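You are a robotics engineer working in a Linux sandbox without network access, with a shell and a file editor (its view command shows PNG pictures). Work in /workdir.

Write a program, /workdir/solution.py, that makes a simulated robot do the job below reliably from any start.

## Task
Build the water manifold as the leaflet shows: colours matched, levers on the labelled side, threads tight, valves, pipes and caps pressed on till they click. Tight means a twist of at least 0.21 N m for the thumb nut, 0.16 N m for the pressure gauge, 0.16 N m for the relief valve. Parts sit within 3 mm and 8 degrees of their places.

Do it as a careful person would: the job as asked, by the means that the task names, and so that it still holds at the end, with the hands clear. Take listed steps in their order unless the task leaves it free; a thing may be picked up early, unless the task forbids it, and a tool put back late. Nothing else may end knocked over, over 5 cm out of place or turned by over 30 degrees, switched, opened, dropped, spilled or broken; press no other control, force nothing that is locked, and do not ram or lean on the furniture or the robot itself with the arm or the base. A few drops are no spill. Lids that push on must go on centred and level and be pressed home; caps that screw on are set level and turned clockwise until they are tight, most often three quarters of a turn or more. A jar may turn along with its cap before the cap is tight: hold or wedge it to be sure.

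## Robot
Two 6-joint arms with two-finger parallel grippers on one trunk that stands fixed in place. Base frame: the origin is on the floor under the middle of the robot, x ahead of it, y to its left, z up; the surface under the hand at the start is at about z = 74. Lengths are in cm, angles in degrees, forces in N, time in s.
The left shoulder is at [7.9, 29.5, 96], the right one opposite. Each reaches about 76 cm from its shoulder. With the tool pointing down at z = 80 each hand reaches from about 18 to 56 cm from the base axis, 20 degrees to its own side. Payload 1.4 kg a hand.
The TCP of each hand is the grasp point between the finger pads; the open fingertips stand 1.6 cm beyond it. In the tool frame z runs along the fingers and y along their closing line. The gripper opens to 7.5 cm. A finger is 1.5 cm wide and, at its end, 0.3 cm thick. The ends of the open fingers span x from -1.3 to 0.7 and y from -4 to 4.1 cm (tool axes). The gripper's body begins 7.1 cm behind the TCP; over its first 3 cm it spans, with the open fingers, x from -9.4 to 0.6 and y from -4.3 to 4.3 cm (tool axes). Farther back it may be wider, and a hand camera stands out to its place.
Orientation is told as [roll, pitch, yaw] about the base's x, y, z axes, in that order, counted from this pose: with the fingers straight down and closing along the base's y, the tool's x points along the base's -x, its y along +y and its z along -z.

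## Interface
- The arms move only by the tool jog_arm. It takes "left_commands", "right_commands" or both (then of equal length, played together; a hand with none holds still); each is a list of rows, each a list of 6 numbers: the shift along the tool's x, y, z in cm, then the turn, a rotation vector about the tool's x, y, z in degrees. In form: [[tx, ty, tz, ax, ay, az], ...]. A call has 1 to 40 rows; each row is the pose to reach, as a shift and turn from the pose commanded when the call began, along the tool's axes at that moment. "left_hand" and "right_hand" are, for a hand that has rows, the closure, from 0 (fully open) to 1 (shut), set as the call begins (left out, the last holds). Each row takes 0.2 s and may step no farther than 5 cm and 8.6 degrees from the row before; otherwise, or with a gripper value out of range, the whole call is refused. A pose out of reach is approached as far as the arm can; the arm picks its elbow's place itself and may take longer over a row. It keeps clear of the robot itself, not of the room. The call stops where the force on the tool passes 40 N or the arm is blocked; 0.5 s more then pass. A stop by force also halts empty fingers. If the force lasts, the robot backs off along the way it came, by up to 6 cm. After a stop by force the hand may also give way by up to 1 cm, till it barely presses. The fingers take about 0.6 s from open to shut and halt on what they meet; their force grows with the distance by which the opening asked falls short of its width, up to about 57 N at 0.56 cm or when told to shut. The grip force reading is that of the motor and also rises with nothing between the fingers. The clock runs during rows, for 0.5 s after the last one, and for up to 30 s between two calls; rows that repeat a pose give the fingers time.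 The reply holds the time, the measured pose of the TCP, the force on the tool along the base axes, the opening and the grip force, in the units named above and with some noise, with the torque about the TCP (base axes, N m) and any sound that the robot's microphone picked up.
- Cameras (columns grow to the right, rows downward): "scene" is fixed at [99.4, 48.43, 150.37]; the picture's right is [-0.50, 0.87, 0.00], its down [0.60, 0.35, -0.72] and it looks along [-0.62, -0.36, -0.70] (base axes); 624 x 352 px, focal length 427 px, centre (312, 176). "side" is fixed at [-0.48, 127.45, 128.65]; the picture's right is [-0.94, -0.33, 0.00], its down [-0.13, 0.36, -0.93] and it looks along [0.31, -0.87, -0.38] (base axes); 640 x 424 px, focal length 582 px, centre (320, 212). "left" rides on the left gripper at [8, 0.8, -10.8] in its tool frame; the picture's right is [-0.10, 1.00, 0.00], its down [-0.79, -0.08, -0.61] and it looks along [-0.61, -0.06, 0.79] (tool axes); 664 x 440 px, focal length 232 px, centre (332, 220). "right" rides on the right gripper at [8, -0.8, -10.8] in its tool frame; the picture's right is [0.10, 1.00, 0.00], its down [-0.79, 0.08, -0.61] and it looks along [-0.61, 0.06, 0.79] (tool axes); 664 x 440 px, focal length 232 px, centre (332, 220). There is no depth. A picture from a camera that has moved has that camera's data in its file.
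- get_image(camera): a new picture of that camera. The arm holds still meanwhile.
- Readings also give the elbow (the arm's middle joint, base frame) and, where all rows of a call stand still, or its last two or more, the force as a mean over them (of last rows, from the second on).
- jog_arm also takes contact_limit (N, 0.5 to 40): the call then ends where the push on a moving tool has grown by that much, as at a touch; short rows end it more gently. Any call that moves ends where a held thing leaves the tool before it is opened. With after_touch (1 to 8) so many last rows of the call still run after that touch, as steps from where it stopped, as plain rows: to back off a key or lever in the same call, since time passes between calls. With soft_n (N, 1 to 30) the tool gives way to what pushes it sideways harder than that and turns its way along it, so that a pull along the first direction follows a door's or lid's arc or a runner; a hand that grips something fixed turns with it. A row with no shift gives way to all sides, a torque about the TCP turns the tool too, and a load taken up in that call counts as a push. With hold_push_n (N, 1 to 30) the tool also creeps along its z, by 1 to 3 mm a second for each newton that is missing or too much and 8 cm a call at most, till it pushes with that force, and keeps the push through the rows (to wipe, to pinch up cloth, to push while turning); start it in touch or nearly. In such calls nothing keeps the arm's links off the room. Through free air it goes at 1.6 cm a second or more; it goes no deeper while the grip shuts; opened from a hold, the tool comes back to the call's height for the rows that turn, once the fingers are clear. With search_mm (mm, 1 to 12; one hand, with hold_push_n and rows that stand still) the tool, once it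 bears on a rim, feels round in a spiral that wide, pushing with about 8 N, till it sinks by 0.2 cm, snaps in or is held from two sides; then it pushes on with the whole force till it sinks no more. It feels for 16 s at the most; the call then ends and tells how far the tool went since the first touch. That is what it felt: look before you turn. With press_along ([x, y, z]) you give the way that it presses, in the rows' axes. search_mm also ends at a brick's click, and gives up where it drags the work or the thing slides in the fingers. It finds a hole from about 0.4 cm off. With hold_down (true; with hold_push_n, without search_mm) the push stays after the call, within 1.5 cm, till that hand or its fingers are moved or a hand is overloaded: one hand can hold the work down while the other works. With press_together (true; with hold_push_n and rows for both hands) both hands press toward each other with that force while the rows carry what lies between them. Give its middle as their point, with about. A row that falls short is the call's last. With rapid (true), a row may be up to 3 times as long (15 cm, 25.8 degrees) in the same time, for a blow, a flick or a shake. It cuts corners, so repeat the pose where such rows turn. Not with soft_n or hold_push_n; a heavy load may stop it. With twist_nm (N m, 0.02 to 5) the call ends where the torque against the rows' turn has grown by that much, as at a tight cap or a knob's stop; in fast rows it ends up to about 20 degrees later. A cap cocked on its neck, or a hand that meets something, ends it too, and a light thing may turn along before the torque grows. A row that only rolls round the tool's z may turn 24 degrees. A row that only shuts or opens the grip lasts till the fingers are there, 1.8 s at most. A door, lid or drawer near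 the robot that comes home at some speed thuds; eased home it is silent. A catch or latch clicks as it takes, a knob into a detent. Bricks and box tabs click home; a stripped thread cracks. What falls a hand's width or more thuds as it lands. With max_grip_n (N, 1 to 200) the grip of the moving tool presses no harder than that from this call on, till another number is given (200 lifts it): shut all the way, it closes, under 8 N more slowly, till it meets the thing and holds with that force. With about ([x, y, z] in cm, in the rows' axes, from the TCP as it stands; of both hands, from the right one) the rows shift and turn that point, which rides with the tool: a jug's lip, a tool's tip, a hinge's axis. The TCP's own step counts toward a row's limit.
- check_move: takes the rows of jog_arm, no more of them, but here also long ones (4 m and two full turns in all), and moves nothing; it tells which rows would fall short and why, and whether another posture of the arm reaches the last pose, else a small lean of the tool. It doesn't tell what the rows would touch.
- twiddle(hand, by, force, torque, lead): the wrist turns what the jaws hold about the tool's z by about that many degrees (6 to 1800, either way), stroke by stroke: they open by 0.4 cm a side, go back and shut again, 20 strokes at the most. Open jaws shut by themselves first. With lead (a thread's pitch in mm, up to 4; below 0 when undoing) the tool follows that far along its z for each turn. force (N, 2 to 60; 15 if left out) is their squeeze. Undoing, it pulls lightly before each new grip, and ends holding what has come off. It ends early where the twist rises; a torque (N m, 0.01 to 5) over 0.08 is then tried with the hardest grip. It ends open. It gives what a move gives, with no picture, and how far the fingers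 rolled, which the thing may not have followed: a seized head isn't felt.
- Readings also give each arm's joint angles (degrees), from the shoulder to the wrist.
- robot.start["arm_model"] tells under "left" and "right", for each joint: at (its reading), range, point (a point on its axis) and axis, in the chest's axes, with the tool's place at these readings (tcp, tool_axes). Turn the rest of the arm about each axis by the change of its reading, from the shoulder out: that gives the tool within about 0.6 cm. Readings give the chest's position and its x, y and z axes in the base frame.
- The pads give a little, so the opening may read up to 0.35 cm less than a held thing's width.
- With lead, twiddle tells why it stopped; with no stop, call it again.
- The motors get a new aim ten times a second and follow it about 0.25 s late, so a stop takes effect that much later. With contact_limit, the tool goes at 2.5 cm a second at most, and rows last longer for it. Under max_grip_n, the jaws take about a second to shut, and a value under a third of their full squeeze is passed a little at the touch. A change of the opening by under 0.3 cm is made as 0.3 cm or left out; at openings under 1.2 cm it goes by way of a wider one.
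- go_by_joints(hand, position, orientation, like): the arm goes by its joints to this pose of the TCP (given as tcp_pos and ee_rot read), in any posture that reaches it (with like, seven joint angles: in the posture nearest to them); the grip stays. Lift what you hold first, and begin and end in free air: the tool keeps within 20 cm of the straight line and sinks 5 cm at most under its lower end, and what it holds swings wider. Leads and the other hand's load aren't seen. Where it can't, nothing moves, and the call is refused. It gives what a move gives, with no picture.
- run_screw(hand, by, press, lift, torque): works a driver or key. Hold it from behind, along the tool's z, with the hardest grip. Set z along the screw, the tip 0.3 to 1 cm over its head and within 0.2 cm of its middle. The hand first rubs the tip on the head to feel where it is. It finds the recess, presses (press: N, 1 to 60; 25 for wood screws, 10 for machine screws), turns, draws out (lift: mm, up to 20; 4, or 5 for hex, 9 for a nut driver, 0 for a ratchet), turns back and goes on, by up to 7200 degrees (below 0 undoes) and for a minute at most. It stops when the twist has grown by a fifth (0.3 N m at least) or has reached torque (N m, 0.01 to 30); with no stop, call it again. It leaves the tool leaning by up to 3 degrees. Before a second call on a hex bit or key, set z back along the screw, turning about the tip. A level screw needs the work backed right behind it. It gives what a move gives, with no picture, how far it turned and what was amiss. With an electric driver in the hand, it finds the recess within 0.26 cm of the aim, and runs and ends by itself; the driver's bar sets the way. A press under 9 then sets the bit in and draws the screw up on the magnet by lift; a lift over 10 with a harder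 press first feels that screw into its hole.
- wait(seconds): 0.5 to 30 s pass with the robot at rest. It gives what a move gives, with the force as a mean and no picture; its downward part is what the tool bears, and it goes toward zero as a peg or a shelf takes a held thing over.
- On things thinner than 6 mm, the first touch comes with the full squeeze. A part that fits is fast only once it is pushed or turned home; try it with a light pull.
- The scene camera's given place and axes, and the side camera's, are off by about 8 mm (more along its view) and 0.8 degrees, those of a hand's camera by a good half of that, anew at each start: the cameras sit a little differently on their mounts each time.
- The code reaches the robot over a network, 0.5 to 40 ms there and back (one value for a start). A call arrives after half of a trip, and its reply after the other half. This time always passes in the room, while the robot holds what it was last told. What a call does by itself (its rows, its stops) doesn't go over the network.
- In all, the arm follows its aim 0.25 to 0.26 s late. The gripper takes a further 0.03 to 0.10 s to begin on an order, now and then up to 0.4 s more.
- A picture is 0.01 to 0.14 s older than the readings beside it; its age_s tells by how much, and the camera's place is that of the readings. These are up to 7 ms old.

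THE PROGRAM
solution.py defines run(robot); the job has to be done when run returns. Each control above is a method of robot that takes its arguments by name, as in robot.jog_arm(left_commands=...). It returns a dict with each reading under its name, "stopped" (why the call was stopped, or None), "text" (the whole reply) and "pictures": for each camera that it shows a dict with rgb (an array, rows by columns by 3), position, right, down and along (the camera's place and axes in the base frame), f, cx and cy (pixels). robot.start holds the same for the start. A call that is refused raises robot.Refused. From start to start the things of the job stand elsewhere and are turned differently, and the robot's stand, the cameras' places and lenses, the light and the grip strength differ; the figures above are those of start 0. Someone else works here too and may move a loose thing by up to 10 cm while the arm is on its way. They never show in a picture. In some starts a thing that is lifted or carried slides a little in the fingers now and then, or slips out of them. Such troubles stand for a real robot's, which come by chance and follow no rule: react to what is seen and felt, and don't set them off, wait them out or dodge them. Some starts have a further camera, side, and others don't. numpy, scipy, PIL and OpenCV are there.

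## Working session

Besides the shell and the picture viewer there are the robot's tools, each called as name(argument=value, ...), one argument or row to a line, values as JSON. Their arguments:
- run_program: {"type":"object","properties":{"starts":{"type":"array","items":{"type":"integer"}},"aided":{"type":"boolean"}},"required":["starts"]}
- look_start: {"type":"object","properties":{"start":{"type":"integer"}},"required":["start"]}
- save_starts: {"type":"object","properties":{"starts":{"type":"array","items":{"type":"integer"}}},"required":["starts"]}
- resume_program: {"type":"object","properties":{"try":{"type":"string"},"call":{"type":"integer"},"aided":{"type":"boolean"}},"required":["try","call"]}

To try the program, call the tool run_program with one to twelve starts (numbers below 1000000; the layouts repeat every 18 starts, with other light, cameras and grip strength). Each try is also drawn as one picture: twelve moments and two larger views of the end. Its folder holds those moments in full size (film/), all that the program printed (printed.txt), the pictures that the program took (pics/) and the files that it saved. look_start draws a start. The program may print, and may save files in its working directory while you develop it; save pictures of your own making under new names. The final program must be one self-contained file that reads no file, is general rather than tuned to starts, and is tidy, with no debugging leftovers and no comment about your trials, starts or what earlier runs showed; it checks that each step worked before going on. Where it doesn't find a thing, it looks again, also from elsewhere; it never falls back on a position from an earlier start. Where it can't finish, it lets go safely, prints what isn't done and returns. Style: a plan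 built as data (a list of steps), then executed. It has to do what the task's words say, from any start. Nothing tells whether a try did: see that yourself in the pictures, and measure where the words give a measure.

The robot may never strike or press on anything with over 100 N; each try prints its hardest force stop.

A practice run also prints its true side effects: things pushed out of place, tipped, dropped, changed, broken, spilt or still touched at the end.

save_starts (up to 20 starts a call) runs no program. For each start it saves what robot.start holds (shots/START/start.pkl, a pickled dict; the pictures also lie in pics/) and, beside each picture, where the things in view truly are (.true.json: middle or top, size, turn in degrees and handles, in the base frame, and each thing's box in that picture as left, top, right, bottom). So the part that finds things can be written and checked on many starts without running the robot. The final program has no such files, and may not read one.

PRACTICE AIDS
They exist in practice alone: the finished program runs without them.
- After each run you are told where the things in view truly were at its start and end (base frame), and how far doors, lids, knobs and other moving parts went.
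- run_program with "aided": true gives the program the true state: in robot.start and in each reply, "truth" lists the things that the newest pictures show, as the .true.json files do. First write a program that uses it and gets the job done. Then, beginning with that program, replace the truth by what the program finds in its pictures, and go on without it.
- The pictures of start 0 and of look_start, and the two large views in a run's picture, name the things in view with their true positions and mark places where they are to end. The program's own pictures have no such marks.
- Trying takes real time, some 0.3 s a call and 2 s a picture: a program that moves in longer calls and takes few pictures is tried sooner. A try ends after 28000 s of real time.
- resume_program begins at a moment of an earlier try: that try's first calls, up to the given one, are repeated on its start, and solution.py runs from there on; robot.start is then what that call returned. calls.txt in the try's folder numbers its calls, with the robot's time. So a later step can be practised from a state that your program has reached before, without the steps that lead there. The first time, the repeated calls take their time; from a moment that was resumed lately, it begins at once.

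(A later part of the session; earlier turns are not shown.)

```bash
cd /workdir && cat lab.py && cat src/40_arm.py src/45_scene.py
```

```text
"""dev harness: logging, checkpoints, fake robot for offline planning"""
import sys,os,pickle,time,traceback
sys.path.insert(0,'/workdir')
import sol,rec
from sol import *
np.set_printoptions(precision=2,suppress=True,linewidth=190)
BYNAME={k.name:k for k in STOCK}
_LOG=[None]; ROBOT=[None]
def log(*a):
    if _LOG[0] is None: _LOG[0]=open('dbg.txt','a')
    print(f'[{ROBOT[0].n if ROBOT[0] else 0}]',*a,file=_LOG[0],flush=True)
class P(pickle.Pickler):
    def persistent_id(s,o):
        if isinstance(o,Kind): return ('kind',o.name)
        if isinstance(o,(rec.Rec,Replay)): return ('robot',)
class U(pickle.Unpickler):
    def persistent_load(s,p): return BYNAME[p[1]] if p[0]=='kind' else ROBOT[0]
def save(obj,name): P(open(name,'wb')).dump(obj)
def load(name):
    r=U(open(name,'rb')).load()
    if isinstance(r,tuple) and hasattr(r[1],'scene'):
        for k,v in r[1].shunned.items(): v[:]=[x for x in v if isinstance(x,tuple)]
        for a in r[1].arms:
            if a.palette and len(a.palette.table)<COLOURS:
                t=a.palette.table; a.palette.table=np.vstack([t,np.maximum(t[BRASS],t[[BLACK,BRIGHT]].max(0)//2)])
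    return r
def checkpoint(state,tag=''):
    save((ROBOT[0].n,state),f'ck_{ROBOT[0].n}.pkl'); log('checkpoint',tag)
def begin(robot):
    """wraps the robot; gives the saved state when resumed"""
    ROBOT[0]=rec.Rec(robot)
    if robot.start['time']>0:
        n,state=load(open('/workdir/resume.txt').read().strip()); ROBOT[0].n=n
        return ROBOT[0],state
    return ROBOT[0],None
class Fake:
    """a robot that stands still, for offline planning"""
    def __init__(s,start=0): s.start=pickle.load(open(f'/workdir/shots/{start}/start.pkl','rb'))
    def wait(s,**k): return s.start
    def get_image(s,camera): return s.start
def tw(a,b):
    d=twist_between(a,b); return np.r_[d[:3]/DEG,d[3:]]
def debug(shot,bodies,p,tag='',half=4.5):
    import show,cv2
    if ROBOT[0] is None: return
    im=np.hstack([show.zoom(shot,[],p,half,300),show.zoom(shot,bodies,p,half,300)])
    cv2.putText(im,tag,(50,14),0,.5,(0,255,255),1); cv2.imwrite(f'z_{ROBOT[0].n:04d}.png',im[:,:,::-1])
LAST={}; FORCE={}; PLATE0=[None]
def heard(r): return ' '.join(l for l in r['text'].split('\n') if l.startswith('heard'))
def log_force(arm,F,r):
    FORCE[arm.side]=F; LAST[0]=r
    if r.get('time',0)>CAP_S[0]: raise TimeUp()
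    if ROBOT[0] and (r.get('stopped') and 'twist' not in r['stopped'] or heard(r) and 'snap' not in heard(r)): log('   !!',arm.side,r.get('stopped'),heard(r),F)
def force(arm): return 'F'+str(FORCE[arm.side].round(0))
def truth(arm,kind=None):
    """true places of things of the held kind that are near the tool, from the plate's middle"""
    kind=kind or (arm.held and arm.held.kind); T=LAST[0].get('truth') or []
    for t in T:
        if 'plate' in t['name']: PLATE0[0]=np.array([*t['centre'][:2],74])
    if not kind or PLATE0[0] is None: return ''
    c=[t for t in T if t['name']==kind.name and size(np.array(t['centre'])-arm.told[:3,3])<12]
    if not c: return ''
    t=min(c,key=lambda t:size(np.array(t['centre'])-arm.told[:3,3]))
    return 'T(%.1f %.1f %.1f t%d y%d)'%(*(np.array(t['centre'])-PLATE0[0])[:2],t['foot_top_z'][0]-74,t['tilt'],t['yaw'])
def log_plan(costs,hops,n):
    if hops>1: log('  plan failed: start',np.isfinite(costs[0]).sum((1,2)),'goal',np.isfinite(costs[1]).sum((1,2)),'stops',len(costs)-2,'checked',n)
def lean(T): return round(np.degrees(np.arccos(-T[2,2].clip(-1,1)))*np.sign(T[2,0]))
def carry_text(c): return f"{c.arm.side[0]} w{c.grasp.width} {lean(c.start@c.grasp.frame)}>{lean(c.end@c.grasp.frame)}"+(' SHOVE' if c.shove else '')+('' if c.final else f" stop{c.end[:2,3].round()}{'u' if c.end[2,2]>.9 else ''}")
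def log_carry(fitting,part,c): log(' carry',part.kind.name,part.centre,round(part.frame[2,2],2),carry_text(c))
T0=time.time()
def rss():
    import resource; return resource.getrusage(resource.RUSAGE_SELF).ru_maxrss//1024
def log_step(job,fitting):
    if ROBOT[0]: checkpoint(job,f'== {fitting.name} sim {LAST[0]["time"] if LAST else 0}')
def log_trouble(fitting,t): log('TROUBLE',fitting and fitting.name,t,'' if isinstance(t,Trouble) else traceback.format_exc())
def log_survey(job,shots):
    log('survey',len(shots),'missing',[k.name for k in job.scene.missing()],'trays',{k:tw(job.scene.plate,v)[2:5] for k,v in job.scene.trays.items()})
def true_part(part):
    c=[t for t in LAST[0].get('truth') or [] if t['name']==part.kind.name]
    if not c: return ''
    t=min(c,key=lambda t:size(np.array(t['centre'])-part.centre)); return f"TRUE {t['centre']} tilt {t['tilt']}"
DROP=[0]; RNG=np.random.default_rng(os.getpid())
def debug_drop(arm):
    if not DROP[0]: return
    DROP[0]-=1; tool=shifted(arm.tool,Z*RNG.uniform(1,5))
    for a in RNG.permutation([-75,-60,-45,-30,45,60]):
        t=tool@pose(rotation=about(Y,a*DEG)); t=shifted(t,Z*(3 if abs(a)>50 else 1)); j=arm.solve(t)
        if arm.chain.margin(j)>3*DEG and arm.gap_at(j,arm.scene.obstacles(arm.held))>1: arm.travel(t); break
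    log(' DROP',arm.held.kind.name,arm.load[:3,3],'tilt',round(np.degrees(np.arccos(arm.load[2,2].clip(-1,1)))))
    arm.play([arm.command]*2,arm.width+1.5); arm.check(arm.play([arm.command]*3,0.0))
class TimeUp(BaseException): pass
CAP_S=[3000]
for _n in 'true_part debug_drop log tw debug heard log_force force truth log_plan log_carry log_step log_trouble log_survey'.split(): setattr(sol,_n,globals()[_n])
def replay_shot(run,n,arm):
    """the Shot that arm.look() gave at call n of a recorded run"""
    import dev
    for m,cam,p,last in dev.shots(run):
        if m==n:
            p=dict(p); p['rgb']=dev.rgb(p)
            class R:
                def wait(s,**k): return last
                def get_image(s,camera): return {'pictures':{camera:p}}
            arm.robot=R(); arm.joints=None; sh=arm.look(); return sh,p.get('truth')
def main(robot,steps=None,only=None):
    """like sol.run, but resumable"""
    robot,job=begin(robot)
    try:
        try:
            if job is None: job=Job(robot); job.prepare(); checkpoint(job,f'prepared real {time.time()-T0:.0f} cpu {time.process_time():.0f}')
            if os.getcwd().split('start')[-1] in open('/workdir/drops.txt').read().split():
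                CAP_S[0]=2400; job.labels=list(LABELLED); steps=0
                for k,kind in enumerate([NUT,CAP,GAUGE,NUT,CAP,SPACER,CAP,VALVES['red'],PIPES['blue'],CAP]):
                    DROP[0]=1; f=Fitting(f'drop {k} {kind.name}',kind,'plate',0,PLATE_TOP,Loose(1.0,0.6))
                    for _ in range(5):
                        try:
                            log_step(job,f); spot=free_spots(job.arms,job.scene,Part(kind,np.eye(4)))[k%4]; goal=pose(spot)
                            p=job.loose_part(kind,pose(job.scene.plate[:3,3]+40*X) if DROP[0] else goal) 
                            if not DROP[0]: p=min([q for q in job.scene.parts if q.kind is kind],key=lambda q:q.frame[2,2]-2*q.unsure)
                            c=job.fetch(f,p,goal); set_down(c.arm,c.end); c.arm.look(); log(' PUT',true_part(p)); break
                        except FAULTS as t: log_trouble(f,t); job.tidy_up()
            for step in PLAN[:steps]: job.do([f for f in step if only is None or f.name in only])
        except Trouble as t: log('GIVING UP',t)
        job.finish(); checkpoint(job,f'END real {time.time()-T0:.0f} cpu {time.process_time():.0f} sim {LAST[0]["time"]} rss {rss()} done {len(job.done)}')
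    except TimeUp: log('TIME UP')
    except Exception: log('CRASH',traceback.format_exc())
class Replay:
    """feeds a recorded run's replies back, from call n on"""
    class Refused(Exception): pass
    def __init__(s,run,n=0):
        import dev
        s.L={x[0]:x for x in rec.load(run)}; s.n=n; s.pics={(m,c):p for m,c,p,l in dev.shots(run)}
        s.start=s.L[0][3]
    def __getattr__(s,name):
        if name.startswith('__'): raise AttributeError(name)
        def call(**kw):
            import dev
            s.n+=1; n,nm,k,r=s.L[s.n]; assert nm==name,(n,nm,name)
            if name=='get_image': r=dict(r); c=kw['camera']; p=dict(s.pics[n,c]); p['rgb']=dev.rgb(p); r['pictures']={c:p}
            return r
        return call
def offline(run,ck=None):
    """a Job (or None) wired to a replay of a run; logs go to stdout"""
    run=run if '/' in run else __import__('glob').glob('/workdir/runs/'+run)[0]
    ROBOT[0]=Replay(run,ck or 0); _LOG[0]=sys.stdout; os.makedirs('/workdir/tmp/off',exist_ok=True); run=os.path.abspath(run)
    job=load(f'{run}/ck_{ck}.pkl')[1] if ck else None
    os.chdir('/workdir/tmp/off'); os.system('rm -f z_*.png'); return job
# ---------------------------------------------------------------- arm geometry and calibration

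class Chain:
    """Forward and inverse kinematics of one arm as its motors tell them."""

    JOINTS = [0, 1, 3, 4, 5, 6]
    STIFFNESS = np.array([80, 80, 80, 10, 10, 10])
    MASSES = np.array([[0, 0, 0, 0, 0, 0, 0], [0, 0.7, 0.7, 0, 0, 0, 0], [0, 0, 0.5, 0.5, 0, 0, 0],
                       [0, 0, 0, 0, 0.45, 0, 0], [0, 0, 0, 0, 0, 0.4, 0], [0, 0, 0, 0, 0, 0.35, 0.35]])
    SHARES = np.cumsum(MASSES[::-1], 0)[::-1]

    def __init__(self, model, chest):
        def of(key):
            return np.array(model[key], float)[self.JOINTS]
        self.rest, self.limits = of("at") * DEG, of("range") * DEG
        self.points, self.axes = of("point") + chest, unit(of("axis"))
        self.tool = pose(np.array(model["tcp"]) + chest, turn(rotvec_of(np.array(model["tool_axes"]).T)))
        self.wrist = self.points[4] + self.axes[4] * (self.axes[4] @ (self.points[5] - self.points[4]))
        self.wrist_in_tool = apply(inverse(self.tool), self.wrist)

    def forward(self, joints):
        """The tool's pose, and each joint's axis and a point on it."""
        motions = swing(about(self.axes, joints - self.rest), self.points)
        for k in range(1, 6):
            motions[..., k, :, :] = motions[..., k - 1, :, :] @ motions[..., k, :, :]
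        return motions[..., 5, :, :] @ self.tool, turned(motions, self.axes), apply(motions, self.points)

    def weight_torques(self, tool, axes, points):
        moments = self.SHARES @ np.concatenate([points, tool[..., None, :3, 3]], -2)
        levers = moments - self.SHARES.sum(1)[:, None] * points
        return 0.0981 * (axes[..., 1] * levers[..., 0] - axes[..., 0] * levers[..., 1])

    def levers(self, joints, point):
        """Each joint's torque, in N m, for each newton with which the hand pushes down at a point."""
        _, axes, points = self.forward(joints)
        return -np.cross(axes, point - points)[..., 2] / 100

    def most_push(self, joints, point):
        """The push at a point beyond which the wrist gives way so far that the arm counts as blocked."""
        return 11 * DEG / abs(self.levers(joints, point) / self.STIFFNESS)[..., 3:].max(-1)

    def backward(self, tool):
        """Joint angles for a pose, elbow up; NaN where the arm is too short."""
        axes, points = self.axes, self.points
        pitch = axes[1]
        base = angle_about(axes[0], self.wrist - points[0], apply(tool, self.wrist_in_tool) - points[0])
        flat = swing(about(axes[0], -base), points[0]) @ tool
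        change = flat[..., :3, :3] @ self.tool[:3, :3].T
        roll_axis = change @ axes[5]
        side_axis = np.cross(pitch, roll_axis) * np.sign(np.cross(pitch, axes[5]) @ axes[4])
        bend = angle_about(pitch, axes[4], side_axis)
        bent = about(pitch, bend)
        span = apply(flat, self.wrist_in_tool) + bent @ (points[3] - self.wrist) - points[1]
        upper, lower = points[2] - points[1], points[3] - points[2]
        cosine = (dot(span, span) - upper @ upper - lower @ lower) / (2 * size(upper) * size(lower))
        elbow = np.arccos(np.where(abs(cosine) < 1, cosine, np.nan)) - angle_about(pitch, upper, lower)
        shoulder = angle_about(pitch, upper + about(pitch, elbow) @ lower, span)
        side = angle_about(bent @ axes[4], bent @ axes[5], roll_axis)
        roll = angle_about(roll_axis, bent @ axes[4], change @ axes[4])
        return wrap(self.rest + np.stack([base, shoulder, elbow, bend - shoulder - elbow, side, roll], -1))

    def margin(self, joints):
        """How far the joints stay from their limits, with 3 degrees for each cm of reach that is left."""
        upper, lower = self.points[2] - self.points[1], self.points[3] - self.points[2]
        span = upper + about(self.axes[1], joints[..., 2] - self.rest[2]) @ lower
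        spare = (size(upper) + size(lower) - np.linalg.norm(span, axis=-1)) * 3 * DEG
        limits = np.minimum(joints - self.limits[:, 0], self.limits[:, 1] - joints).min(-1)
        return np.nan_to_num(np.minimum(limits, spare), nan=-1.0)


class Calibration:
    """Where the hand camera truly is, given what the motors tell.

    The unknowns are the pose of the arm's foot, the joints' zero errors, their sag under weight and the
    camera's pose on the last link. They are fitted to the views of the mounting plate.
    """

    PRIOR = np.r_[0, -0.9 * DEG, 0, 0, 0, 0, np.zeros(4), np.array([0.05, 0.08, 0.45, 1.0]) * DEG, np.zeros(6)]
    SPREAD = np.r_[np.array([0.3, 0.4, 8.0]) * DEG, 6.0, 6.0, 0.5, np.array([0.9, 0.9, 2.5, 2.5]) * DEG,
                   np.array([0.04, 0.08, 0.2, 0.4]) * DEG, np.array([0.6, 0.6, 4.0]) * DEG, 0.6, 0.6, 0.6]
    JITTER = np.array([0.09, 0.03, 0.03, 0.04, 0.04, 0.04]) * DEG
    PLAY = 0.11 * DEG

    def __init__(self, chain):
        self.chain, self.values, self.views = chain, self.PRIOR.copy(), []
        self.covariance = np.diag(self.SPREAD ** 2)

    @property
    def foot(self):
        """The rigid motion from the told pose of the arm's foot to the true one."""
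        return pose(self.values[3:6]) @ swing(turn(self.values[:3]), self.chain.points[0])

    @property
    def give(self):
        """How far each joint bends for a N m without its motor telling."""
        return np.r_[0, self.values[10:14], 0]

    def arm_error(self, joints, slack=0.0):
        """The rigid motion from the told pose of the last link to the true one."""
        values = self.values
        told, axes, points = self.chain.forward(joints)
        bent = joints + np.r_[slack, values[6:10], 0] + self.give * self.chain.weight_torques(told, axes, points)
        return self.foot @ self.chain.forward(bent)[0] @ inverse(told)

    def mount_error(self, told_lens):
        """The camera's true pose in the told axes of the tool."""
        return nudged(told_lens, self.values[14:])

    def camera(self, joints, slack, told_tool, told_lens):
        return self.arm_error(joints, slack) @ told_tool @ self.mount_error(told_lens)

    def sensitivity(self, joints, camera):
        """The camera's twist for each unknown, and the covariance that the joints' play adds."""
        tool, axes, points = self.chain.forward(joints)
        at, none = camera[:3, 3], np.zeros((3, 3))
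        by_joint = np.c_[axes, np.cross(axes, at - points)]
        weights = self.chain.weight_torques(tool, axes, points)[1:5, None]
        rows = np.vstack([np.c_[np.eye(3), np.cross(np.eye(3), at - points[0])], np.c_[none, np.eye(3)],
                          by_joint[1:5], by_joint[1:5] * weights,
                          np.c_[tool[:3, :3].T, none], np.c_[none, tool[:3, :3].T]])
        play = by_joint.T @ np.diag(self.JITTER ** 2) @ by_joint
        return rows.T, play + np.diag([0.03 * DEG] * 3 + [0.02] * 3) ** 2

    def uncertainty(self, joints, camera):
        slopes, play = self.sensitivity(joints, camera)
        return slopes @ self.covariance @ slopes.T + play

    def learn(self, told, camera, information):
        """Adds a measured camera pose and fits the unknowns anew."""
        slopes, play = self.sensitivity(told[0], camera)
        weight = np.linalg.inv(np.linalg.inv(information + 1e-3 * np.eye(6)) + play)
        self.views.append((told, camera, slopes, weight))
        for _ in range(3):
            normal = np.diag(self.SPREAD ** -2.0)
            pull = normal @ (self.PRIOR - self.values)
            for view, seen, slopes, weight in self.views:
                miss = twist_between(self.camera(*view), seen)
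                trust = 1.0 if seen is camera and _ == 0 else 1 / (1 + miss @ weight @ miss / 40)
                normal = normal + trust * slopes.T @ weight @ slopes
                pull = pull + trust * slopes.T @ weight @ miss
            self.covariance = np.linalg.inv(normal)
            self.values = self.values + self.covariance @ pull


# ---------------------------------------------------------------- what stands on the table

@dataclass(eq=False)
class Part:
    kind: Kind
    frame: np.ndarray
    mounted: bool = False
    clicked: bool = False
    unsure: bool = False

    @property
    def centre(self):
        return apply(self.frame, self.kind.middle)

    @property
    def body(self):
        return self.kind.solids, self.frame


class Obstacles:
    """A floor and some (solids, pose) pairs, ready for tests of clearance."""

    def __init__(self, bodies, floor=TABLE):
        self.planes, self.boxes, self.floor = [], [], floor
        for solids, frame in bodies:
            for solid in solids:
                corners = apply(frame, solid.corners)
                self.planes.append(solid.planes @ inverse(frame))
                self.boxes.append([corners.min(0), corners.max(0)])
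        self.boxes = np.array(self.boxes).reshape(-1, 2, 3)

    def gap(self, spheres, enough=1.5):
        """The least distance from some balls to any obstacle, up to what is enough."""
        centres, radii = spheres[:, :3], spheres[:, 3]
        least = min(enough, (centres[:, 2] - radii).min() - self.floor)
        low, high = centres - (radii + enough)[:, None], centres + (radii + enough)[:, None]
        for k in np.flatnonzero((self.boxes[:, 0] < high.max(0)).all(1) & (self.boxes[:, 1] > low.min(0)).all(1)):
            near = np.flatnonzero(low[:, 2] < self.boxes[k, 1, 2])
            near = near[(low[near] < self.boxes[k, 1]).all(1) & (high[near] > self.boxes[k, 0]).all(1)]
            if len(near):
                planes = self.planes[k]
                least = min(least, ((centres[near] @ planes[:, :3].T + planes[:, 3]).max(1) - radii[near]).min())
        return least


OWN_BODY = Obstacles([(KEPT_OUT, np.eye(4))], floor=0.0)


def placed(frames, spheres):
    """Balls given in a frame's axes, for one frame or for many."""
    frames = frames.reshape(-1, 4, 4)
    centres = spheres[:, :3] @ frames[:, :3, :3].swapaxes(1, 2) + frames[:, None, :3, 3]
    return np.c_[centres.reshape(-1, 3), np.tile(spheres[:, 3], len(frames))]


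class Scene:
    """All that is known to stand on the table."""

    def __init__(self):
        self.plate, self.trunk, self.leaflet, self.trays, self.parts = None, np.eye(4), [], {}, []
        self.surveyed, self.leaflet_seen = False, False

    @property
    def beam(self):
        """The robot's body as it may hide things from a camera."""
        return TRUNK, shifted(self.trunk, (0.8, 0, 0.4))

    def way_up(self, tool):
        """The way, 1 cm high, on which the fingers leave a pose and come to it. It slants near the robot's beam."""
        out = self.trunk[:3, 0] - tool[:3, 1] * (tool[:3, 1] @ self.trunk[:3, 0])
        return Z + out * [0.6, 0.6, 0] * (apply(inverse(self.trunk), tool[:3, 3])[0] < BEAM_FRONT + 3.5)

    def missing(self):
        """How many parts of each kind are not known to be anywhere."""
        counts = {kind: count - sum(part.kind is kind for part in self.parts) for kind, count in STOCK.items()}
        return {kind: count for kind, count in counts.items() if count > 0}

    def forget(self, part):
        self.parts = [other for other in self.parts if other is not part]

    def move_plate(self, frame):
        for part in self.parts:
            if part.mounted:
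                part.frame = frame @ inverse(self.plate) @ part.frame
        self.plate = frame

    def fixtures(self):
        found = [] if self.plate is None else [(PLATE + STUDS, self.plate)]
        return found + self.leaflet + [(TRAY + PEGS[side], frame) for side, frame in self.trays.items()]

    def bodies(self, *skip):
        return [part.body for part in self.parts if part not in skip]

    def obstacles(self, *skip, wary=False):
        """What may be in the way. A wary move also keeps over all that could stand unseen on the table."""
        unseen = [(UNSEEN, np.eye(4))] if wary or not self.surveyed else []
        return Obstacles([(TRUNK, self.trunk), *unseen, *self.fixtures(), *self.bodies(*skip)])

    def floor(self, places):
        """The height of what a loose thing would stand on."""
        height = np.full(places.shape[:-1], TABLE)
        stands = [(self.plate, PLATE_WIDTH, PLATE_LENGTH, PLATE_TOP),
                  *[(frame, TRAY_LENGTH, TRAY_WIDTH, TRAY_FLOOR) for frame in self.trays.values()]]
        for frame, length, width, top in stands:
            local = (places[..., :2] - frame[:2, 3]) @ frame[:2, :2]
            height[(abs(local) < [length / 2, width / 2]).all(-1)] = TABLE + top
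        return height
```

```bash
cd /workdir && for s in 54 58 65; do echo == $s; grep -E "DROP|examined|PUT|TROUBLE|TIME UP|STEP" runs/030_start$s/dbg.txt | cut -c1-170 | head -60; tail -5 runs/030_start$s/printed.txt | cut -c1-200; done
```

```text
== 54
[135]  DROP thumb nut [28.88 38.15 82.5 ] tilt 28
[137] TROUBLE drop 0 thumb nut the thumb nut slipped out of the left hand 
[162]   examined thumb nut [29.19 38.32 75.1 ] tilt 0 TRUE [30.1, 38.1, 75.2] tilt 0
[192]  PUT TRUE [34.4, 4.1, 74.8] tilt 0
[212]  DROP test cap [ 42.81 -19.53  84.2 ] tilt 27
[214] TROUBLE drop 1 test cap the test cap slipped out of the right hand 
[239]   examined test cap [ 43.25 -19.36  75.5 ] tilt 0 TRUE [41.3, -20.3, 75.5] tilt 0
[274]  PUT TRUE [34.6, 12.8, 75.1] tilt 0
[293]  DROP pressure gauge [ 32.92 -21.54  83.5 ] tilt 28
[295] TROUBLE drop 2 pressure gauge the pressure gauge slipped out of the right hand 
[317]   examined pressure gauge [ 31.46 -23.46  76.37] tilt 63 
[353]   examined pressure gauge [43.37 -4.46 77.18] tilt 0 
[387]  PUT 
[404]  DROP thumb nut [35.74  4.47 82.95] tilt 28
[406] TROUBLE drop 3 thumb nut the thumb nut slipped out of the left hand 
[438]   examined thumb nut [37.83  4.79 75.34] tilt 90 TRUE [36.8, 3.9, 75.3] tilt 90
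[479]   examined thumb nut [ 38.68 -29.6   75.09] tilt 180 TRUE [36.1, -30.3, 75.2] tilt 180
[518]   examined thumb nut [36.44 17.81 75.3 ] tilt 90 TRUE [36.3, 17.3, 75.3] tilt 90
[560]   examined thumb nut [35.01 33.08 75.25] tilt 0 TRUE [35.9, 32.6, 75.5] tilt 47
[590]  PUT TRUE [25.5, -0.5, 75.1] tilt 47
[613]  DROP test cap [35.53 12.83 82.8 ] tilt 29
[615] TROUBLE drop 4 test cap the test cap slipped out of the left hand 
[650]   examined test cap [33.23  4.84 75.24] tilt 90 TRUE [32.5, 4.4, 75.3] tilt 90
[650] TROUBLE drop 4 test cap no hand can get at the test cap 
[650] TROUBLE drop 4 test cap no hand can get at the test cap 
[650] TROUBLE drop 4 test cap no hand can get at the test cap 
[650] TROUBLE drop 4 test cap no hand can get at the test cap 
[666]  DROP spacer sleeve [39.13 53.62 85.02] tilt 58
[668] TROUBLE drop 5 spacer sleeve the spacer sleeve slipped out of the left hand 
[693]   examined spacer sleeve [34.95 41.32 75.35] tilt 90 TRUE [36.0, 40.8, 75.4] tilt 90
[732]   examined spacer sleeve [38.2   4.8  75.01] tilt 90 TRUE [37.4, 4.1, 75.0] tilt 90
[768]   examined spacer sleeve [35.52 33.26 75.47] tilt 0 TRUE [36.2, 32.8, 75.5] tilt 0
[798]  PUT TRUE [34.5, 13.1, 75.1] tilt 0
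[820]  DROP test cap [ 41.74 -24.09  80.29] tilt 43
[822] TROUBLE drop 6 test cap the test cap slipped out of the right hand 
[847]   examined test cap [ 41.78 -24.14  75.46] tilt 0 TRUE [39.6, -25.0, 75.5] tilt 0
[877]  PUT TRUE [36.0, -5.2, 75.1] tilt 0
[892]  DROP red lever valve [38.72 44.5  84.11] tilt 92
[894] TROUBLE drop 7 red lever valve the red lever valve slipped out of the left hand 
[975]  PUT TRUE [37.1, 35.9, 76.9] tilt 0
[993]  DROP blue pipe [ 53.44 -23.43  82.09] tilt 29
[995] TROUBLE drop 8 blue pipe the blue pipe slipped out of the right hand 
[1040]  PUT TRUE [42.2, 3.9, 78.3] tilt 0
[1056]  DROP test cap [38.52 -3.3  85.11] tilt 59
[1058] TROUBLE drop 9 test cap the test cap slipped out of the left hand 
[1092]   examined test cap [40.18 -5.   75.08] tilt 0 TRUE [38.9, -5.8, 75.1] tilt 0
[1126]  PUT TRUE [35.9, 8.5, 75.1] tilt 0
== 58
[134]  DROP thumb nut [29.28 34.04 83.79] tilt 28
[136] TROUBLE drop 0 thumb nut the thumb nut slipped out of the left hand 
[161]   examined thumb nut [29.24 33.89 75.14] tilt 0 TRUE [32.1, 34.0, 75.2] tilt 0
[188]  PUT TRUE [24.3, -0.8, 74.8] tilt 0
[204]  DROP test cap [ 34.68 -24.02  82.6 ] tilt 29
[206] TROUBLE drop 1 test cap the test cap slipped out of the right hand 
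[231]   examined test cap [ 34.81 -23.69  75.53] tilt 0 TRUE [31.3, -23.9, 75.5] tilt 0
[261]  PUT TRUE [25.9, 7.9, 75.1] tilt 0
[275]  DROP pressure gauge [ 24.52 -31.72  85.13] tilt 0
[277] TROUBLE drop 2 pressure gauge the pressure gauge slipped out of the right hand 
[302]   examined pressure gauge [ 24.79 -31.74  76.9 ] tilt 0 
[330]  PUT 
[345]  DROP thumb nut [25.16 -2.11 83.59] tilt 28
[347] TROUBLE drop 3 thumb nut the thumb nut slipped out of the left hand 
[381]   examined thumb nut [29.02 -4.24 74.8 ] tilt 180 
[421]   examined thumb nut [31.58 -5.25 75.32] tilt 90 TRUE [30.2, -5.3, 75.2] tilt 51
[458]   examined thumb nut [32.61  7.78 75.78] tilt 180 TRUE [32.3, 7.8, 75.7] tilt 0
[495]   examined thumb nut [32.98  7.37 76.11] tilt 90 TRUE [32.7, 7.2, 76.2] tilt 90
[535]   examined thumb nut [32.    8.36 75.75] tilt 0 TRUE [32.0, 8.0, 76.0] tilt 47
[568]  PUT TRUE [27.7, 1.4, 74.8] tilt 0
[583]  DROP test cap [ 33.84 -29.49  81.77] tilt 45
[585] TROUBLE drop 4 test cap the test cap slipped out of the right hand 
[613]   examined test cap [ 33.77 -29.38  75.57] tilt 0 TRUE [29.6, -29.4, 75.5] tilt 0
[642]  PUT TRUE [24.4, -2.8, 75.1] tilt 0
[658]  DROP spacer sleeve [19.18 24.98 78.88] tilt 0
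[660] TROUBLE drop 5 spacer sleeve the spacer sleeve slipped out of the left hand 
[685]   examined spacer sleeve [16.5  30.27 75.56] tilt 0 TRUE [19.0, 31.8, 75.5] tilt 0
[714]  PUT TRUE [24.4, 12.3, 75.1] tilt 0
[729]  DROP test cap [25.87 -2.96 82.63] tilt 29
[731] TROUBLE drop 6 test cap the test cap slipped out of the right hand 
[764]   examined test cap [29.16  3.92 75.12] tilt 0 TRUE [28.6, 4.1, 75.5] tilt 131
[768] TROUBLE drop 6 test cap the test cap is not where it was 
[799]   examined test cap [29.35  3.83 75.18] tilt 180 TRUE [28.6, 4.1, 75.5] tilt 131
[802] TROUBLE drop 6 test cap the test cap is not where it was 
[835]   examined test cap [29.27  3.93 75.08] tilt 0 TRUE [28.6, 4.1, 75.5] tilt 131
[874]  PUT TRUE [28.6, -4.1, 75.1] tilt 180
[889]  DROP red lever valve [41.28 45.52 82.94] tilt 89
[891] TROUBLE drop 7 red lever valve the red lever valve slipped out of the left hand 
[969]  PUT TRUE [31.6, 30.8, 76.9] tilt 0
[989]  DROP blue pipe [ 47.27 -29.95  86.2 ] tilt 44
[991] TROUBLE drop 8 blue pipe the blue pipe slipped out of the right hand 
[1040]  PUT TRUE [35.2, -1.1, 78.3] tilt 0
[1055]  DROP test cap [28.82 -4.39 83.27] tilt 30
[1057] TROUBLE drop 9 test cap the test cap slipped out of the left hand 
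[1091]   examined test cap [26.59 -6.39 75.19] tilt 0 TRUE [25.1, -6.0, 75.1] tilt 0
[1122]  PUT TRUE [31.8, 8.1, 76.0] tilt 0
== 65
[136] TROUBLE drop 0 thumb nut the thumb nut slipped out of the left hand 
[158]   examined thumb nut [32.78 36.11 75.32] tilt 46 TRUE [33.8, 36.4, 75.2] tilt 0
[172]  DROP thumb nut [30.19 36.85 84.4 ] tilt 51
[174] TROUBLE drop 0 thumb nut the thumb nut slipped out of the left hand 
[199]   examined thumb nut [38.04 39.8  75.17] tilt 0 TRUE [39.3, 39.8, 75.2] tilt 0
[231]  PUT TRUE [42.3, 4.1, 74.8] tilt 0
[253]  DROP test cap [ 46.27 -19.97  81.76] tilt 27
[255] TROUBLE drop 1 test cap the test cap slipped out of the right hand 
[283]   examined test cap [ 46.5  -20.02  75.35] tilt 180 TRUE [45.8, -20.2, 75.5] tilt 0
[323]   examined test cap [31.91  3.36 75.36] tilt 90 TRUE [32.0, 3.5, 75.4] tilt 90
[361]   examined test cap [31.03 -7.79 74.8 ] tilt 180 TRUE [30.7, -7.6, 75.1] tilt 0
[431]   examined test cap [31.53  3.6  75.34] tilt 90 TRUE [31.6, 3.7, 75.4] tilt 90
[475]   examined test cap [30.9  -7.84 75.1 ] tilt 0 TRUE [30.5, -7.6, 75.1] tilt 0
[506]  PUT TRUE [42.4, 13.1, 75.1] tilt 0
[523]  DROP pressure gauge [ 34.14 -18.46  78.06] tilt 1
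[525] TROUBLE drop 2 pressure gauge the pressure gauge slipped out of the right hand 
[547]   examined pressure gauge [ 34.19 -18.58  76.81] tilt 0 
[579]  PUT 
[600]  DROP thumb nut [43.16  3.92 87.09] tilt 73
[602] TROUBLE drop 3 thumb nut the thumb nut slipped out of the left hand 
[633]   examined thumb nut [44.86 -2.53 75.18] tilt 46 TRUE [44.7, -2.8, 75.1] tilt 45
[633] TROUBLE drop 3 thumb nut no hand can get at the thumb nut 
[633] TROUBLE drop 3 thumb nut no hand can get at the thumb nut 
[633] TROUBLE drop 3 thumb nut no hand can get at the thumb nut 
[633] TROUBLE drop 3 thumb nut no hand can get at the thumb nut 
[656]  DROP test cap [42.52 12.7  82.48] tilt 30
[658] TROUBLE drop 4 test cap the test cap slipped out of the left hand 
[693]   examined test cap [46.21  9.34 76.09] tilt 180 TRUE [46.4, 8.9, 76.0] tilt 180
[731]   examined test cap [30.42  7.86 75.33] tilt 90 TRUE [30.6, 8.1, 75.4] tilt 90
[771]   examined test cap [39.99 28.1  75.63] tilt 90 TRUE [40.8, 28.0, 75.8] tilt 90
[810]   examined test cap [30.22  8.33 75.02] tilt 0 TRUE [30.4, 8.6, 75.1] tilt 0
[841]  PUT TRUE [42.4, 4.1, 75.1] tilt 0
[856]  DROP spacer sleeve [34.36 47.31 83.56] tilt 29
[858] TROUBLE drop 5 spacer sleeve the spacer sleeve slipped out of the left hand 
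[883]   examined spacer sleeve [34.1  47.22 75.5 ] tilt 0 TRUE [35.6, 47.5, 75.5] tilt 0
[914]  PUT TRUE [42.4, 14.4, 75.1] tilt 0
[931]  DROP test cap [42.73  5.11 86.03] tilt 58
[933] TROUBLE drop 6 test cap the test cap slipped out of the right hand 
[963]   examined test cap [41.59  0.79 75.31] tilt 0 
[994]  PUT TRUE [42.6, -9.2, 75.1] tilt 180
[1019]  DROP red lever valve [60.07 34.2  84.14] tilt 89
[1021] TROUBLE drop 7 red lever valve the red lever valve slipped out of the left hand 
[1101]  PUT TRUE [29.9, 4.0, 76.5] tilt 0
[1126]  DROP blue pipe [ 61.42 -29.19  82.88] tilt 88
[1128] TROUBLE drop 8 blue pipe the blue pipe slipped out of the right hand 
[1206]  PUT TRUE [47.2, 4.3, 78.3] tilt 0
[1220]  DROP test cap [43.48 -7.84 82.34] tilt 44
[1222] TROUBLE drop 9 test cap the test cap slipped out of the right hand 
[1244]   examined test cap [41.62 -7.74 75.34] tilt 90 TRUE [41.3, -7.6, 75.4] tilt 90
[1252] TROUBLE drop 9 test cap the test cap is not where it was 
[1274]   examined test cap [41.4  -7.23 75.4 ] tilt 90 TRUE [41.3, -7.6, 75.4] tilt 90
[1322]   examined test cap [39.88 28.14 75.68] tilt 90 TRUE [40.7, 28.1, 75.8] tilt 90
[1374]   examined test cap [42.2  28.14 75.45] tilt 0 TRUE [43.1, 28.0, 75.5] tilt 0
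[1407]  PUT TRUE [42.1, 8.6, 75.1] tilt 0
```

```bash
cd /workdir && cat src/35_detect.py && cat lg && cat tmp/p4.py && cat tmp/raw.py
```

```text
# ---------------------------------------------------------------- finding parts

SPINS = pose(rotation=about(Z, -15 * DEG * np.arange(24)))


def lattice(step, count):
    """Level shifts on a square grid, the shortest first."""
    shifts = np.c_[tuple(combinations(*[step * np.arange(-count, count + 1)] * 2, [0]))]
    return shifts[np.argsort(dot(shifts, shifts))]


def likeness(shot, kind, frame, mask, shifts=np.zeros((1, 3))):
    """How much a picture looks like a part at a pose, for each of some shifts of it.

    Gives the agreement (1 at best), the share of the part that is in view, and its area in square cm.
    """
    centre = apply(frame, kind.middle) + shifts.mean(0)
    points, colours, count, area = kind.face(unit(centre - shot.origin) @ frame[:3, :3])
    local = ((apply(frame, points) - shot.origin) @ shot.camera[:3, :3]).astype(np.float32)
    local = local + (shifts @ shot.camera[:3, :3]).astype(np.float32)[:, None]
    columns, rows = shot.cells(shot.centre + shot.focal * local[..., :2] / np.maximum(local[..., 2:], 0.5))
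    shown = mask[rows, columns]
    odds = shot.palette.table[colours, shot.shades[rows, columns]] * shown / np.float32(255)
    seen, spill = shown[:, :count].sum(1) / max(count, 1), odds[:, count:].sum(1) / (shown[:, count:].sum(1) + 1)
    return 2 * odds[:, :count].sum(1) / max(count, 1) - seen * (1 + spill * (0.6 + spill)), seen, area


def best_shots(shots, point, count=3):
    """The few pictures that show a place best."""
    near = point + np.array([[0, 0, 0], [2, 0, 0], [-2, 0, 0], [0, 2, 0], [0, -2, 0], [0, 0, 2]])
    seen = [shot for shot in shots if shot.shows(near).sum() >= 4]
    return sorted(seen, key=lambda shot: size(point - shot.origin) ** 2 / max(shot.origin[2] - point[2], 1)
                  + 5 * (~shot.shows(near)).sum())[:count]


def postures(kind, tumbled):
    """The ways in which a part may rest, each with its middle over the origin. Squat parts stand unless tumbled."""
    count = 90 if kind is BAR else 16
    for rest in kind.rests[:1] if kind.squat and not tumbled else kind.rests:
        level = abs(rest[2, 2]) > 0.99
        for yaw in np.arange(1 if level and not kind.keyed else count) * 2 * math.pi / count:
            yield pose(rotation=about(Z, yaw)) @ rest


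def polish(shot, kind, frame, mask):
    """Slides and turns a part on its floor till the picture fits best."""
    level = abs(frame[2, 2]) > 0.99 and not kind.keyed
    for step in (0.25, 0.12):
        shifts = lattice(step, 2)
        turns = [0] if level else step / kind.reach * np.array([0, -1, 1, -2, 2])
        frames = [swing(about(Z, yaw), apply(frame, kind.middle)) @ frame for yaw in turns]
        scores = np.array([likeness(shot, kind, each, mask, shifts)[0] for each in frames])
        best, shift = np.unravel_index(scores.argmax(), scores.shape)
        frame = shifted(frames[best], shifts[shift])
    return frame


def turn_lever(shot, kind, frame, mask):
    """Turns a valve about its axis till its lever is where the picture shows it. Other parts stay as they are."""
    if kind not in VALVES.values():
        return frame
    turns = np.arange(-60, 61, 5) * DEG
    frames = frame @ pose(rotation=about(Z, turns))
    return frames[np.argmax([likeness(shot, kind, each, mask)[0][0] for each in frames] - 0.15 * abs(turns))]


class Sighting:
    """A part as it may be seen in some pictures. Each picture's pose is a little off, so each has its own frame."""

    def __init__(self, kind, frame, shot, shots, masks):
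        self.kind, self.frames = kind, {shot: polish(shot, kind, frame, masks[shot])}
        frame, shifts = self.frames[shot], lattice(0.25, 4)
        for other in best_shots(shots, apply(frame, kind.middle)):
            if other is not shot:
                scores = likeness(other, kind, frame, masks[other], shifts)[0] - 0.15 * dot(shifts, shifts)
                self.frames[other] = shifted(frame, shifts[scores.argmax()])
        self.part, self.edges = Part(kind, frame), None
        self.weigh(masks)

    def weigh(self, masks):
        agreement, seen, area = np.array([np.hstack(likeness(shot, self.kind, frame, masks[shot]))
                                          for shot, frame in self.frames.items()]).T
        self.share = agreement.sum() / max(seen.sum(), 0.8, 0.5 * len(seen))
        self.worth = max(self.share, 0) * area.mean() * (1 if self.edges is None else 0.2 + 0.8 * self.edges)
        self.worth *= 1 if self.part.frame[2, 2] > 0.9 else 0.9
        if self.kind.squat:
            centres = np.array([apply(frame, self.kind.middle)[:2] for frame in self.frames.values()])
            distance = np.mean([size(shot.origin - self.part.centre) for shot in self.frames])
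            self.worth /= 1 + centres.var(0).sum() / (0.025 * distance) ** 2

    def trace(self, masks, others):
        """Fits the part to its edges in each picture and notes how many of them are where they should be."""
        fits = {shot: refine([shot], self.kind.solids, frame, rest_spread(self.kind, frame, up=0.2), others, (3, 1.5))
                for shot, frame in self.frames.items()}
        self.edges = sum(fit.hits for fit in fits.values()) / (1 + sum(fit.total for fit in fits.values()))
        self.frames = {shot: fit.frame for shot, fit in fits.items()}
        self.part.frame = self.frames[best_shots(self.frames, self.part.centre)[0] if len(fits) > 1 else next(iter(fits))]
        self.weigh(masks)


def proposals(shots, kind, places, masks, tumbled):
    """Likely sightings of a part with its middle over some of these places."""
    found, frames = [], list(postures(kind, tumbled))
    tiles = np.unique(np.floor(places[:, :2] / 6), axis=0, return_inverse=True)[1].ravel()
    for tile in np.unique(tiles):
        shifts = places[tiles == tile]
        for shot in best_shots(shots, shifts.mean(0) + Z, 2):
            scores = np.array([likeness(shot, kind, frame, masks[shot], shifts)[0] for frame in frames])
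            for _ in range(4):
                best, shift = np.unravel_index(scores.argmax(), scores.shape)
                if scores[best, shift] < 0.1:
                    break
                found.append(Sighting(kind, shifted(frames[best], shifts[shift]), shot, shots, masks))
                alike = np.array([frame[:3, 2] @ frames[best][:3, 2] > 0.5 and (frame[:3, 0] @ frames[best][:3, 0] > 0.3
                                                                               or not kind.keyed) for frame in frames])
                scores[np.ix_(alike, np.linalg.norm(shifts - shifts[shift], axis=1) < 1.8)] = -1
    return found


def hints(shots, masks, colour, places):
    """Which places of a level grid have this colour somewhere above them."""
    best = 0
    for height in (1.0, 2.2, 3.6):
        points = places + Z * height
        shown = np.array([shot.shows(points, masks[shot]) & (np.linalg.norm(points - shot.origin, axis=-1) < 45)
                          for shot in shots])
        odds = np.array([shot.odds_at(colour, shot.project(points)) for shot in shots])
        best = np.maximum(best, (odds * shown).sum(0) / np.maximum(shown.sum(0), 1))
    return best > 0.35


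def overlap(first, second):
    """Whether two parts' solids run deep into each other."""
    if size(first.centre - second.centre) > first.kind.reach + second.kind.reach:
        return False
    for a, b in ((first, second), (second, first)):
        points = apply(inverse(b.frame) @ a.frame, np.vstack([a.kind.skin, a.kind.middle]))
        if min(solid.distance(points).min() for solid in b.kind.solids) < -0.55:
            return True
    return False


def find_parts(shots, scene, wanted, area, tumbled):
    """Looks for parts that are not yet known, in the area that some places span. Wanted counts them by kind."""
    cell, known = 0.45, scene.parts
    places = np.stack(np.meshgrid(*(np.arange(area[:, k].min() - 1, area[:, k].max() + 1, cell) for k in (0, 1)), [0],
                                  indexing="ij"), -1)[:, :, 0]
    places[..., 2] = scene.floor(places)
    others = [part.body for part in known] + scene.leaflet + [scene.beam]
    masks = {shot: shot.open * (1 - shot.cover(others)) for shot in shots}
    colours = {kind: {solid.colour for solid in kind.solids} - {SHINY} for kind in wanted}
    apart = {colour: cell * ndimage.distance_transform_edt(~hints(shots, masks, colour, places))
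             for colour in set().union(*colours.values())}
    candidates = []
    for kind in wanted:
        distances = np.sort([apart[colour] for colour in colours[kind]], axis=0)
        near = (distances[0] < 0.5) & (distances[:2].max(0) < kind.reach - 0.3)
        if kind is BAR:
            near = (apart[BRIGHT] < 0.4) & (apart[COPPER] < 5)
        candidates += proposals(shots, kind, places[near], masks, tumbled)
    found = []
    while candidates := [each for each in candidates if each.share > 0.25]:
        best = max(candidates, key=lambda each: each.worth)
        part = best.part
        if sum(each.kind is part.kind for each in found) >= wanted[part.kind] or any(
                overlap(part, other) for other in [*known, *found]):
            candidates.remove(best)
            continue
        if best.edges is None:
            best.trace(masks, [each.body for each in [*known, *found]])
            continue
        candidates.remove(best)
        log('  found', part.kind.name, part.centre, part.frame[2, 2].round(2), round(best.share, 2), round(best.edges, 2))
        for shot in shots:
            masks[shot] = masks[shot] * (1 - shot.cover([(part.kind.solids, best.frames.get(shot, part.frame))]))
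        for each in candidates:
            if size(each.part.centre - part.centre) < each.kind.reach + part.kind.reach + 4:
                each.weigh(masks)
        part.unsure = tumbled and part.kind.squat
        found.append(part)
    return found


def clear_view(shot, scene, part):
    """The pixels of a picture in which nothing can stand before a part."""
    nearer = [other.body for other in scene.parts
              if size(other.centre - shot.origin) < size(part.centre - shot.origin) - 1]
    return shot.open * (1 - shot.cover(nearer + [scene.beam] * int(shot.origin[0] < part.centre[0])))


def track(shots, scene, part, slack=1.2):
    """Corrects a resting part's pose by close pictures. Gives whether it is there, or None if it is out of view."""
    kind, others = part.kind, [scene.beam, *scene.bodies(part)]
    mask, shifts = clear_view(shots[-1], scene, part), lattice(slack / 5, 5)
    agreement, seen, _ = likeness(shots[-1], kind, part.frame, mask, shifts)
    if seen[0] < 0.5:
        return None
    found = polish(shots[-1], kind, shifted(part.frame, shifts[(agreement - 0.1 * dot(shifts, shifts)).argmax()]), mask)
    for frame in (found, part.frame):
        fit = refine(shots, kind.solids, frame, rest_spread(kind, frame, up=0.3), others, (5, 3, 2, 1.5))
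        agreement, seen, _ = likeness(shots[-1], kind, fit.frame, mask)
        log('  track', kind.name, (agreement[0] / max(seen[0], 0.5)).round(2), round(fit.share, 2), fit.hits, tw(part.frame, fit.frame)) if size(part.centre - shots[-1].origin) < 23 and slack != 1.0 else 0
        if fit.share > (0.35 if agreement[0] > 0.2 * seen[0] else 0.6):
            part.frame = fit.frame
            return True
    return False


def second_thought(shot, scene, part):
    """Gives a part another colour or turns it round if a close picture fits that better. Tells if it did."""
    kind, frame = part.kind, part.frame
    if kind.squat:
        return False
    family = next((list(kinds.values()) for kinds in (VALVES, PIPES) if kind in kinds.values()), [kind])
    if abs(frame[2, 2]) < 0.5:
        frames = [frame, frame @ swing(about(X, math.pi), kind.middle) if kind.keyed
                  else swing(about(Z, math.pi), part.centre) @ frame]
    else:
        frames = frame @ SPINS if kind.keyed else [frame]
    mask = clear_view(shot, scene, part)
    rivals = [(other, each if kind.keyed else polish(shot, other, each, mask)) for other in family for each in frames]
    scores = np.array([likeness(shot, other, each, mask)[0][0] + likeness(shot, LEVERS.get(other, other), each, mask)[0][0]
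                       for other, each in rivals]) / 2
    log('  rivals', scores.reshape(len(family), -1).max(1), scores.reshape(len(family), -1)[family.index(kind)][:4]) if len(scores) > 1 else 0
    if scores.max() < max(scores[family.index(kind) * len(frames)] + 0.1, 0.3):
        return False
    part.kind, part.frame = rivals[scores.argmax()]
    return True


def rest_spread(kind, frame, across=0.4, up=0.12):
    """How far a resting part may be from a rough pose."""
    upright = abs(frame[2, 2]) > 0.99
    spin = 2 if kind is BAR else 12
    spread = spreads(0.3, 0.01 if upright and not kind.keyed else spin, across, up)
    return carried(spread, apply(frame, kind.middle), frame[:3, 3])


#!/bin/bash
# lg RUN from to [grep -v pattern]: log lines between two call numbers
awk -v a=$2 -v b=$3 '{n=$1; gsub(/[\[\]]/,"",n); if (n+0>=a && n+0<=b) print}' /workdir/runs/$1/dbg.txt | sed 's/; the commanded pose is now the measured one//; s/real .* sim/sim/; s/  */ /g; s/\[ /[/g' | grep -v "${4:-xxxx}" | cut -c1-${W:-170}
from lab import *
import lab,glob,collections
def first(run):
    cks=sorted(int(f.split('_')[-1][:-4]) for f in glob.glob(run+'/ck_*.pkl')); return load(f'{run}/ck_{cks[0]}.pkl')[1]
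def why(job,p):
    sc=job.scene; kind=p.kind
    print(kind.name,'rel',apply(inverse(sc.plate),p.centre),'zrow',p.frame[2,:3], 'rests',[r[2,:3] for r in kind.rests])
    things={'table':[],'trunk':[(TRUNK,sc.trunk)],'leaflet':sc.leaflet,**{f'tray{k}':[(TRAY,f)] for k,f in sc.trays.items()},**{f'pegs{k}':[(PEGS[k],f)] for k,f in sc.trays.items()},**{q.kind.name:[q.body] for q in sc.parts if q is not p}}
    things={k:Obstacles(v) for k,v in things.items()}; C=collections.Counter()
    for arm in job.arms:
        for g in grasps_of(kind):
            tools=stances(kind,p.frame)@g.frame; c=reach_costs(arm,tools,[0,5])
            for t in tools[np.isfinite(c)]:
                r={k:round(room(arm,t,min(g.span+.8,OPEN),o,5.),2) for k,o in things.items()}
                C[(arm.side,g.width,tuple(k for k,v in r.items() if v<.08) if max(r.values())>0 else 'all')]+=1
    print('  ',dict(C))
if __name__=='__main__':
  lab._LOG[0]=sys.stdout
  for k in STOCK:
    C=collections.defaultdict(list)
    for g in grasps_of(k): C[g.width].append(round(np.degrees(np.arccos(-g.frame[2,2].clip(-1,1)))*np.sign(g.frame[2,0])))
    if 'red' in k.name or 'valve' not in k.name and 'pipe' not in k.name or k is RELIEF: print(k.name,{w:(len(v),sorted(set(map(int,v)))) for w,v in C.items()})
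  for run in ['026_start37','026_start39']:
    job=first('runs/'+run)
    for p in job.scene.parts:
        if p.frame[2,2]<.9 and ('valve' in p.kind.name or 'pipe' in p.kind.name): why(job,p)
import sys,rec,numpy as np
np.set_printoptions(precision=1,suppress=True,linewidth=200)
run,side,a,b=sys.argv[1],{'l':'left','r':'right'}[sys.argv[2]],int(sys.argv[3]),int(sys.argv[4])
for n,name,kw,r in rec.load('runs/'+run):
    if a<=n<=b and side+'_tcp_pos' in r and name!='get_image':
        rows=kw.get(side+'_commands'); 
        t=[l for l in r['text'].split('\n') if not l.startswith(('left_','right_','time','chest'))]
        print(n,name[:4],rows and (len(rows),np.array(rows[-1])),{k:round(v,2) for k,v in kw.items() if 'comm' not in k},np.array(r[side+'_tcp_pos']),np.array(r[side+'_ee_rot']),'J',np.array(r[side+'_joint angles'])[[0,1,3,4,5,6]].round(),'F',np.array(r[side+'_ft_force']).round(),r[side+'_width'],' '.join(t)[:300])
```

```bash
cd /workdir && grep -E "TROUBLE|carry|checkpoint|plan failed|survey|stale" runs/030_start61/dbg.txt | cut -c1-190 | tail -32
```

```text
[1935] TROUBLE cap 2 no hand can get at the test cap 
[1935] checkpoint == cap 2 sim 2531.5
[1935]   plan failed: start [0 0] goal [245  77] stops 160 checked 479
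[1935] TROUBLE cap 2 no hand can get at the test cap 
[1935] checkpoint == cap 2 sim 2531.5
[1935]   plan failed: start [0 0] goal [245  77] stops 160 checked 479
[1935] TROUBLE cap 2 no hand can get at the test cap 
[1935] checkpoint == cap 3 sim 2531.5
[1935]   plan failed: start [0 0] goal [204  95] stops 160 checked 471
[1935] TROUBLE cap 3 no hand can get at the test cap 
[1935] checkpoint == cap 3 sim 2531.5
[1935]   plan failed: start [0 0] goal [204  95] stops 160 checked 471
[1935] TROUBLE cap 3 no hand can get at the test cap 
[1935] checkpoint == cap 3 sim 2531.5
[1935]   plan failed: start [0 0] goal [204  95] stops 160 checked 471
[1935] TROUBLE cap 3 no hand can get at the test cap 
[1935] checkpoint == cap 3 sim 2531.5
[1935]   plan failed: start [0 0] goal [204  95] stops 160 checked 471
[1935] TROUBLE cap 3 no hand can get at the test cap 
[1935] checkpoint == cap 4 sim 2531.5
[1935]   plan failed: start [0 0] goal [195 101] stops 160 checked 469
[1935] TROUBLE cap 4 no hand can get at the test cap 
[1935] checkpoint == cap 4 sim 2531.5
[1935]   plan failed: start [0 0] goal [195 101] stops 160 checked 469
[1935] TROUBLE cap 4 no hand can get at the test cap 
[1935] checkpoint == cap 4 sim 2531.5
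[1935]   plan failed: start [0 0] goal [195 101] stops 160 checked 469
[1935] TROUBLE cap 4 no hand can get at the test cap 
[1935] checkpoint == cap 4 sim 2531.5
[1935]   plan failed: start [0 0] goal [195 101] stops 160 checked 469
[1935] TROUBLE cap 4 no hand can get at the test cap 
[1936] checkpoint END real 4459 cpu 185 sim 2564.8 rss 215 done 16
```

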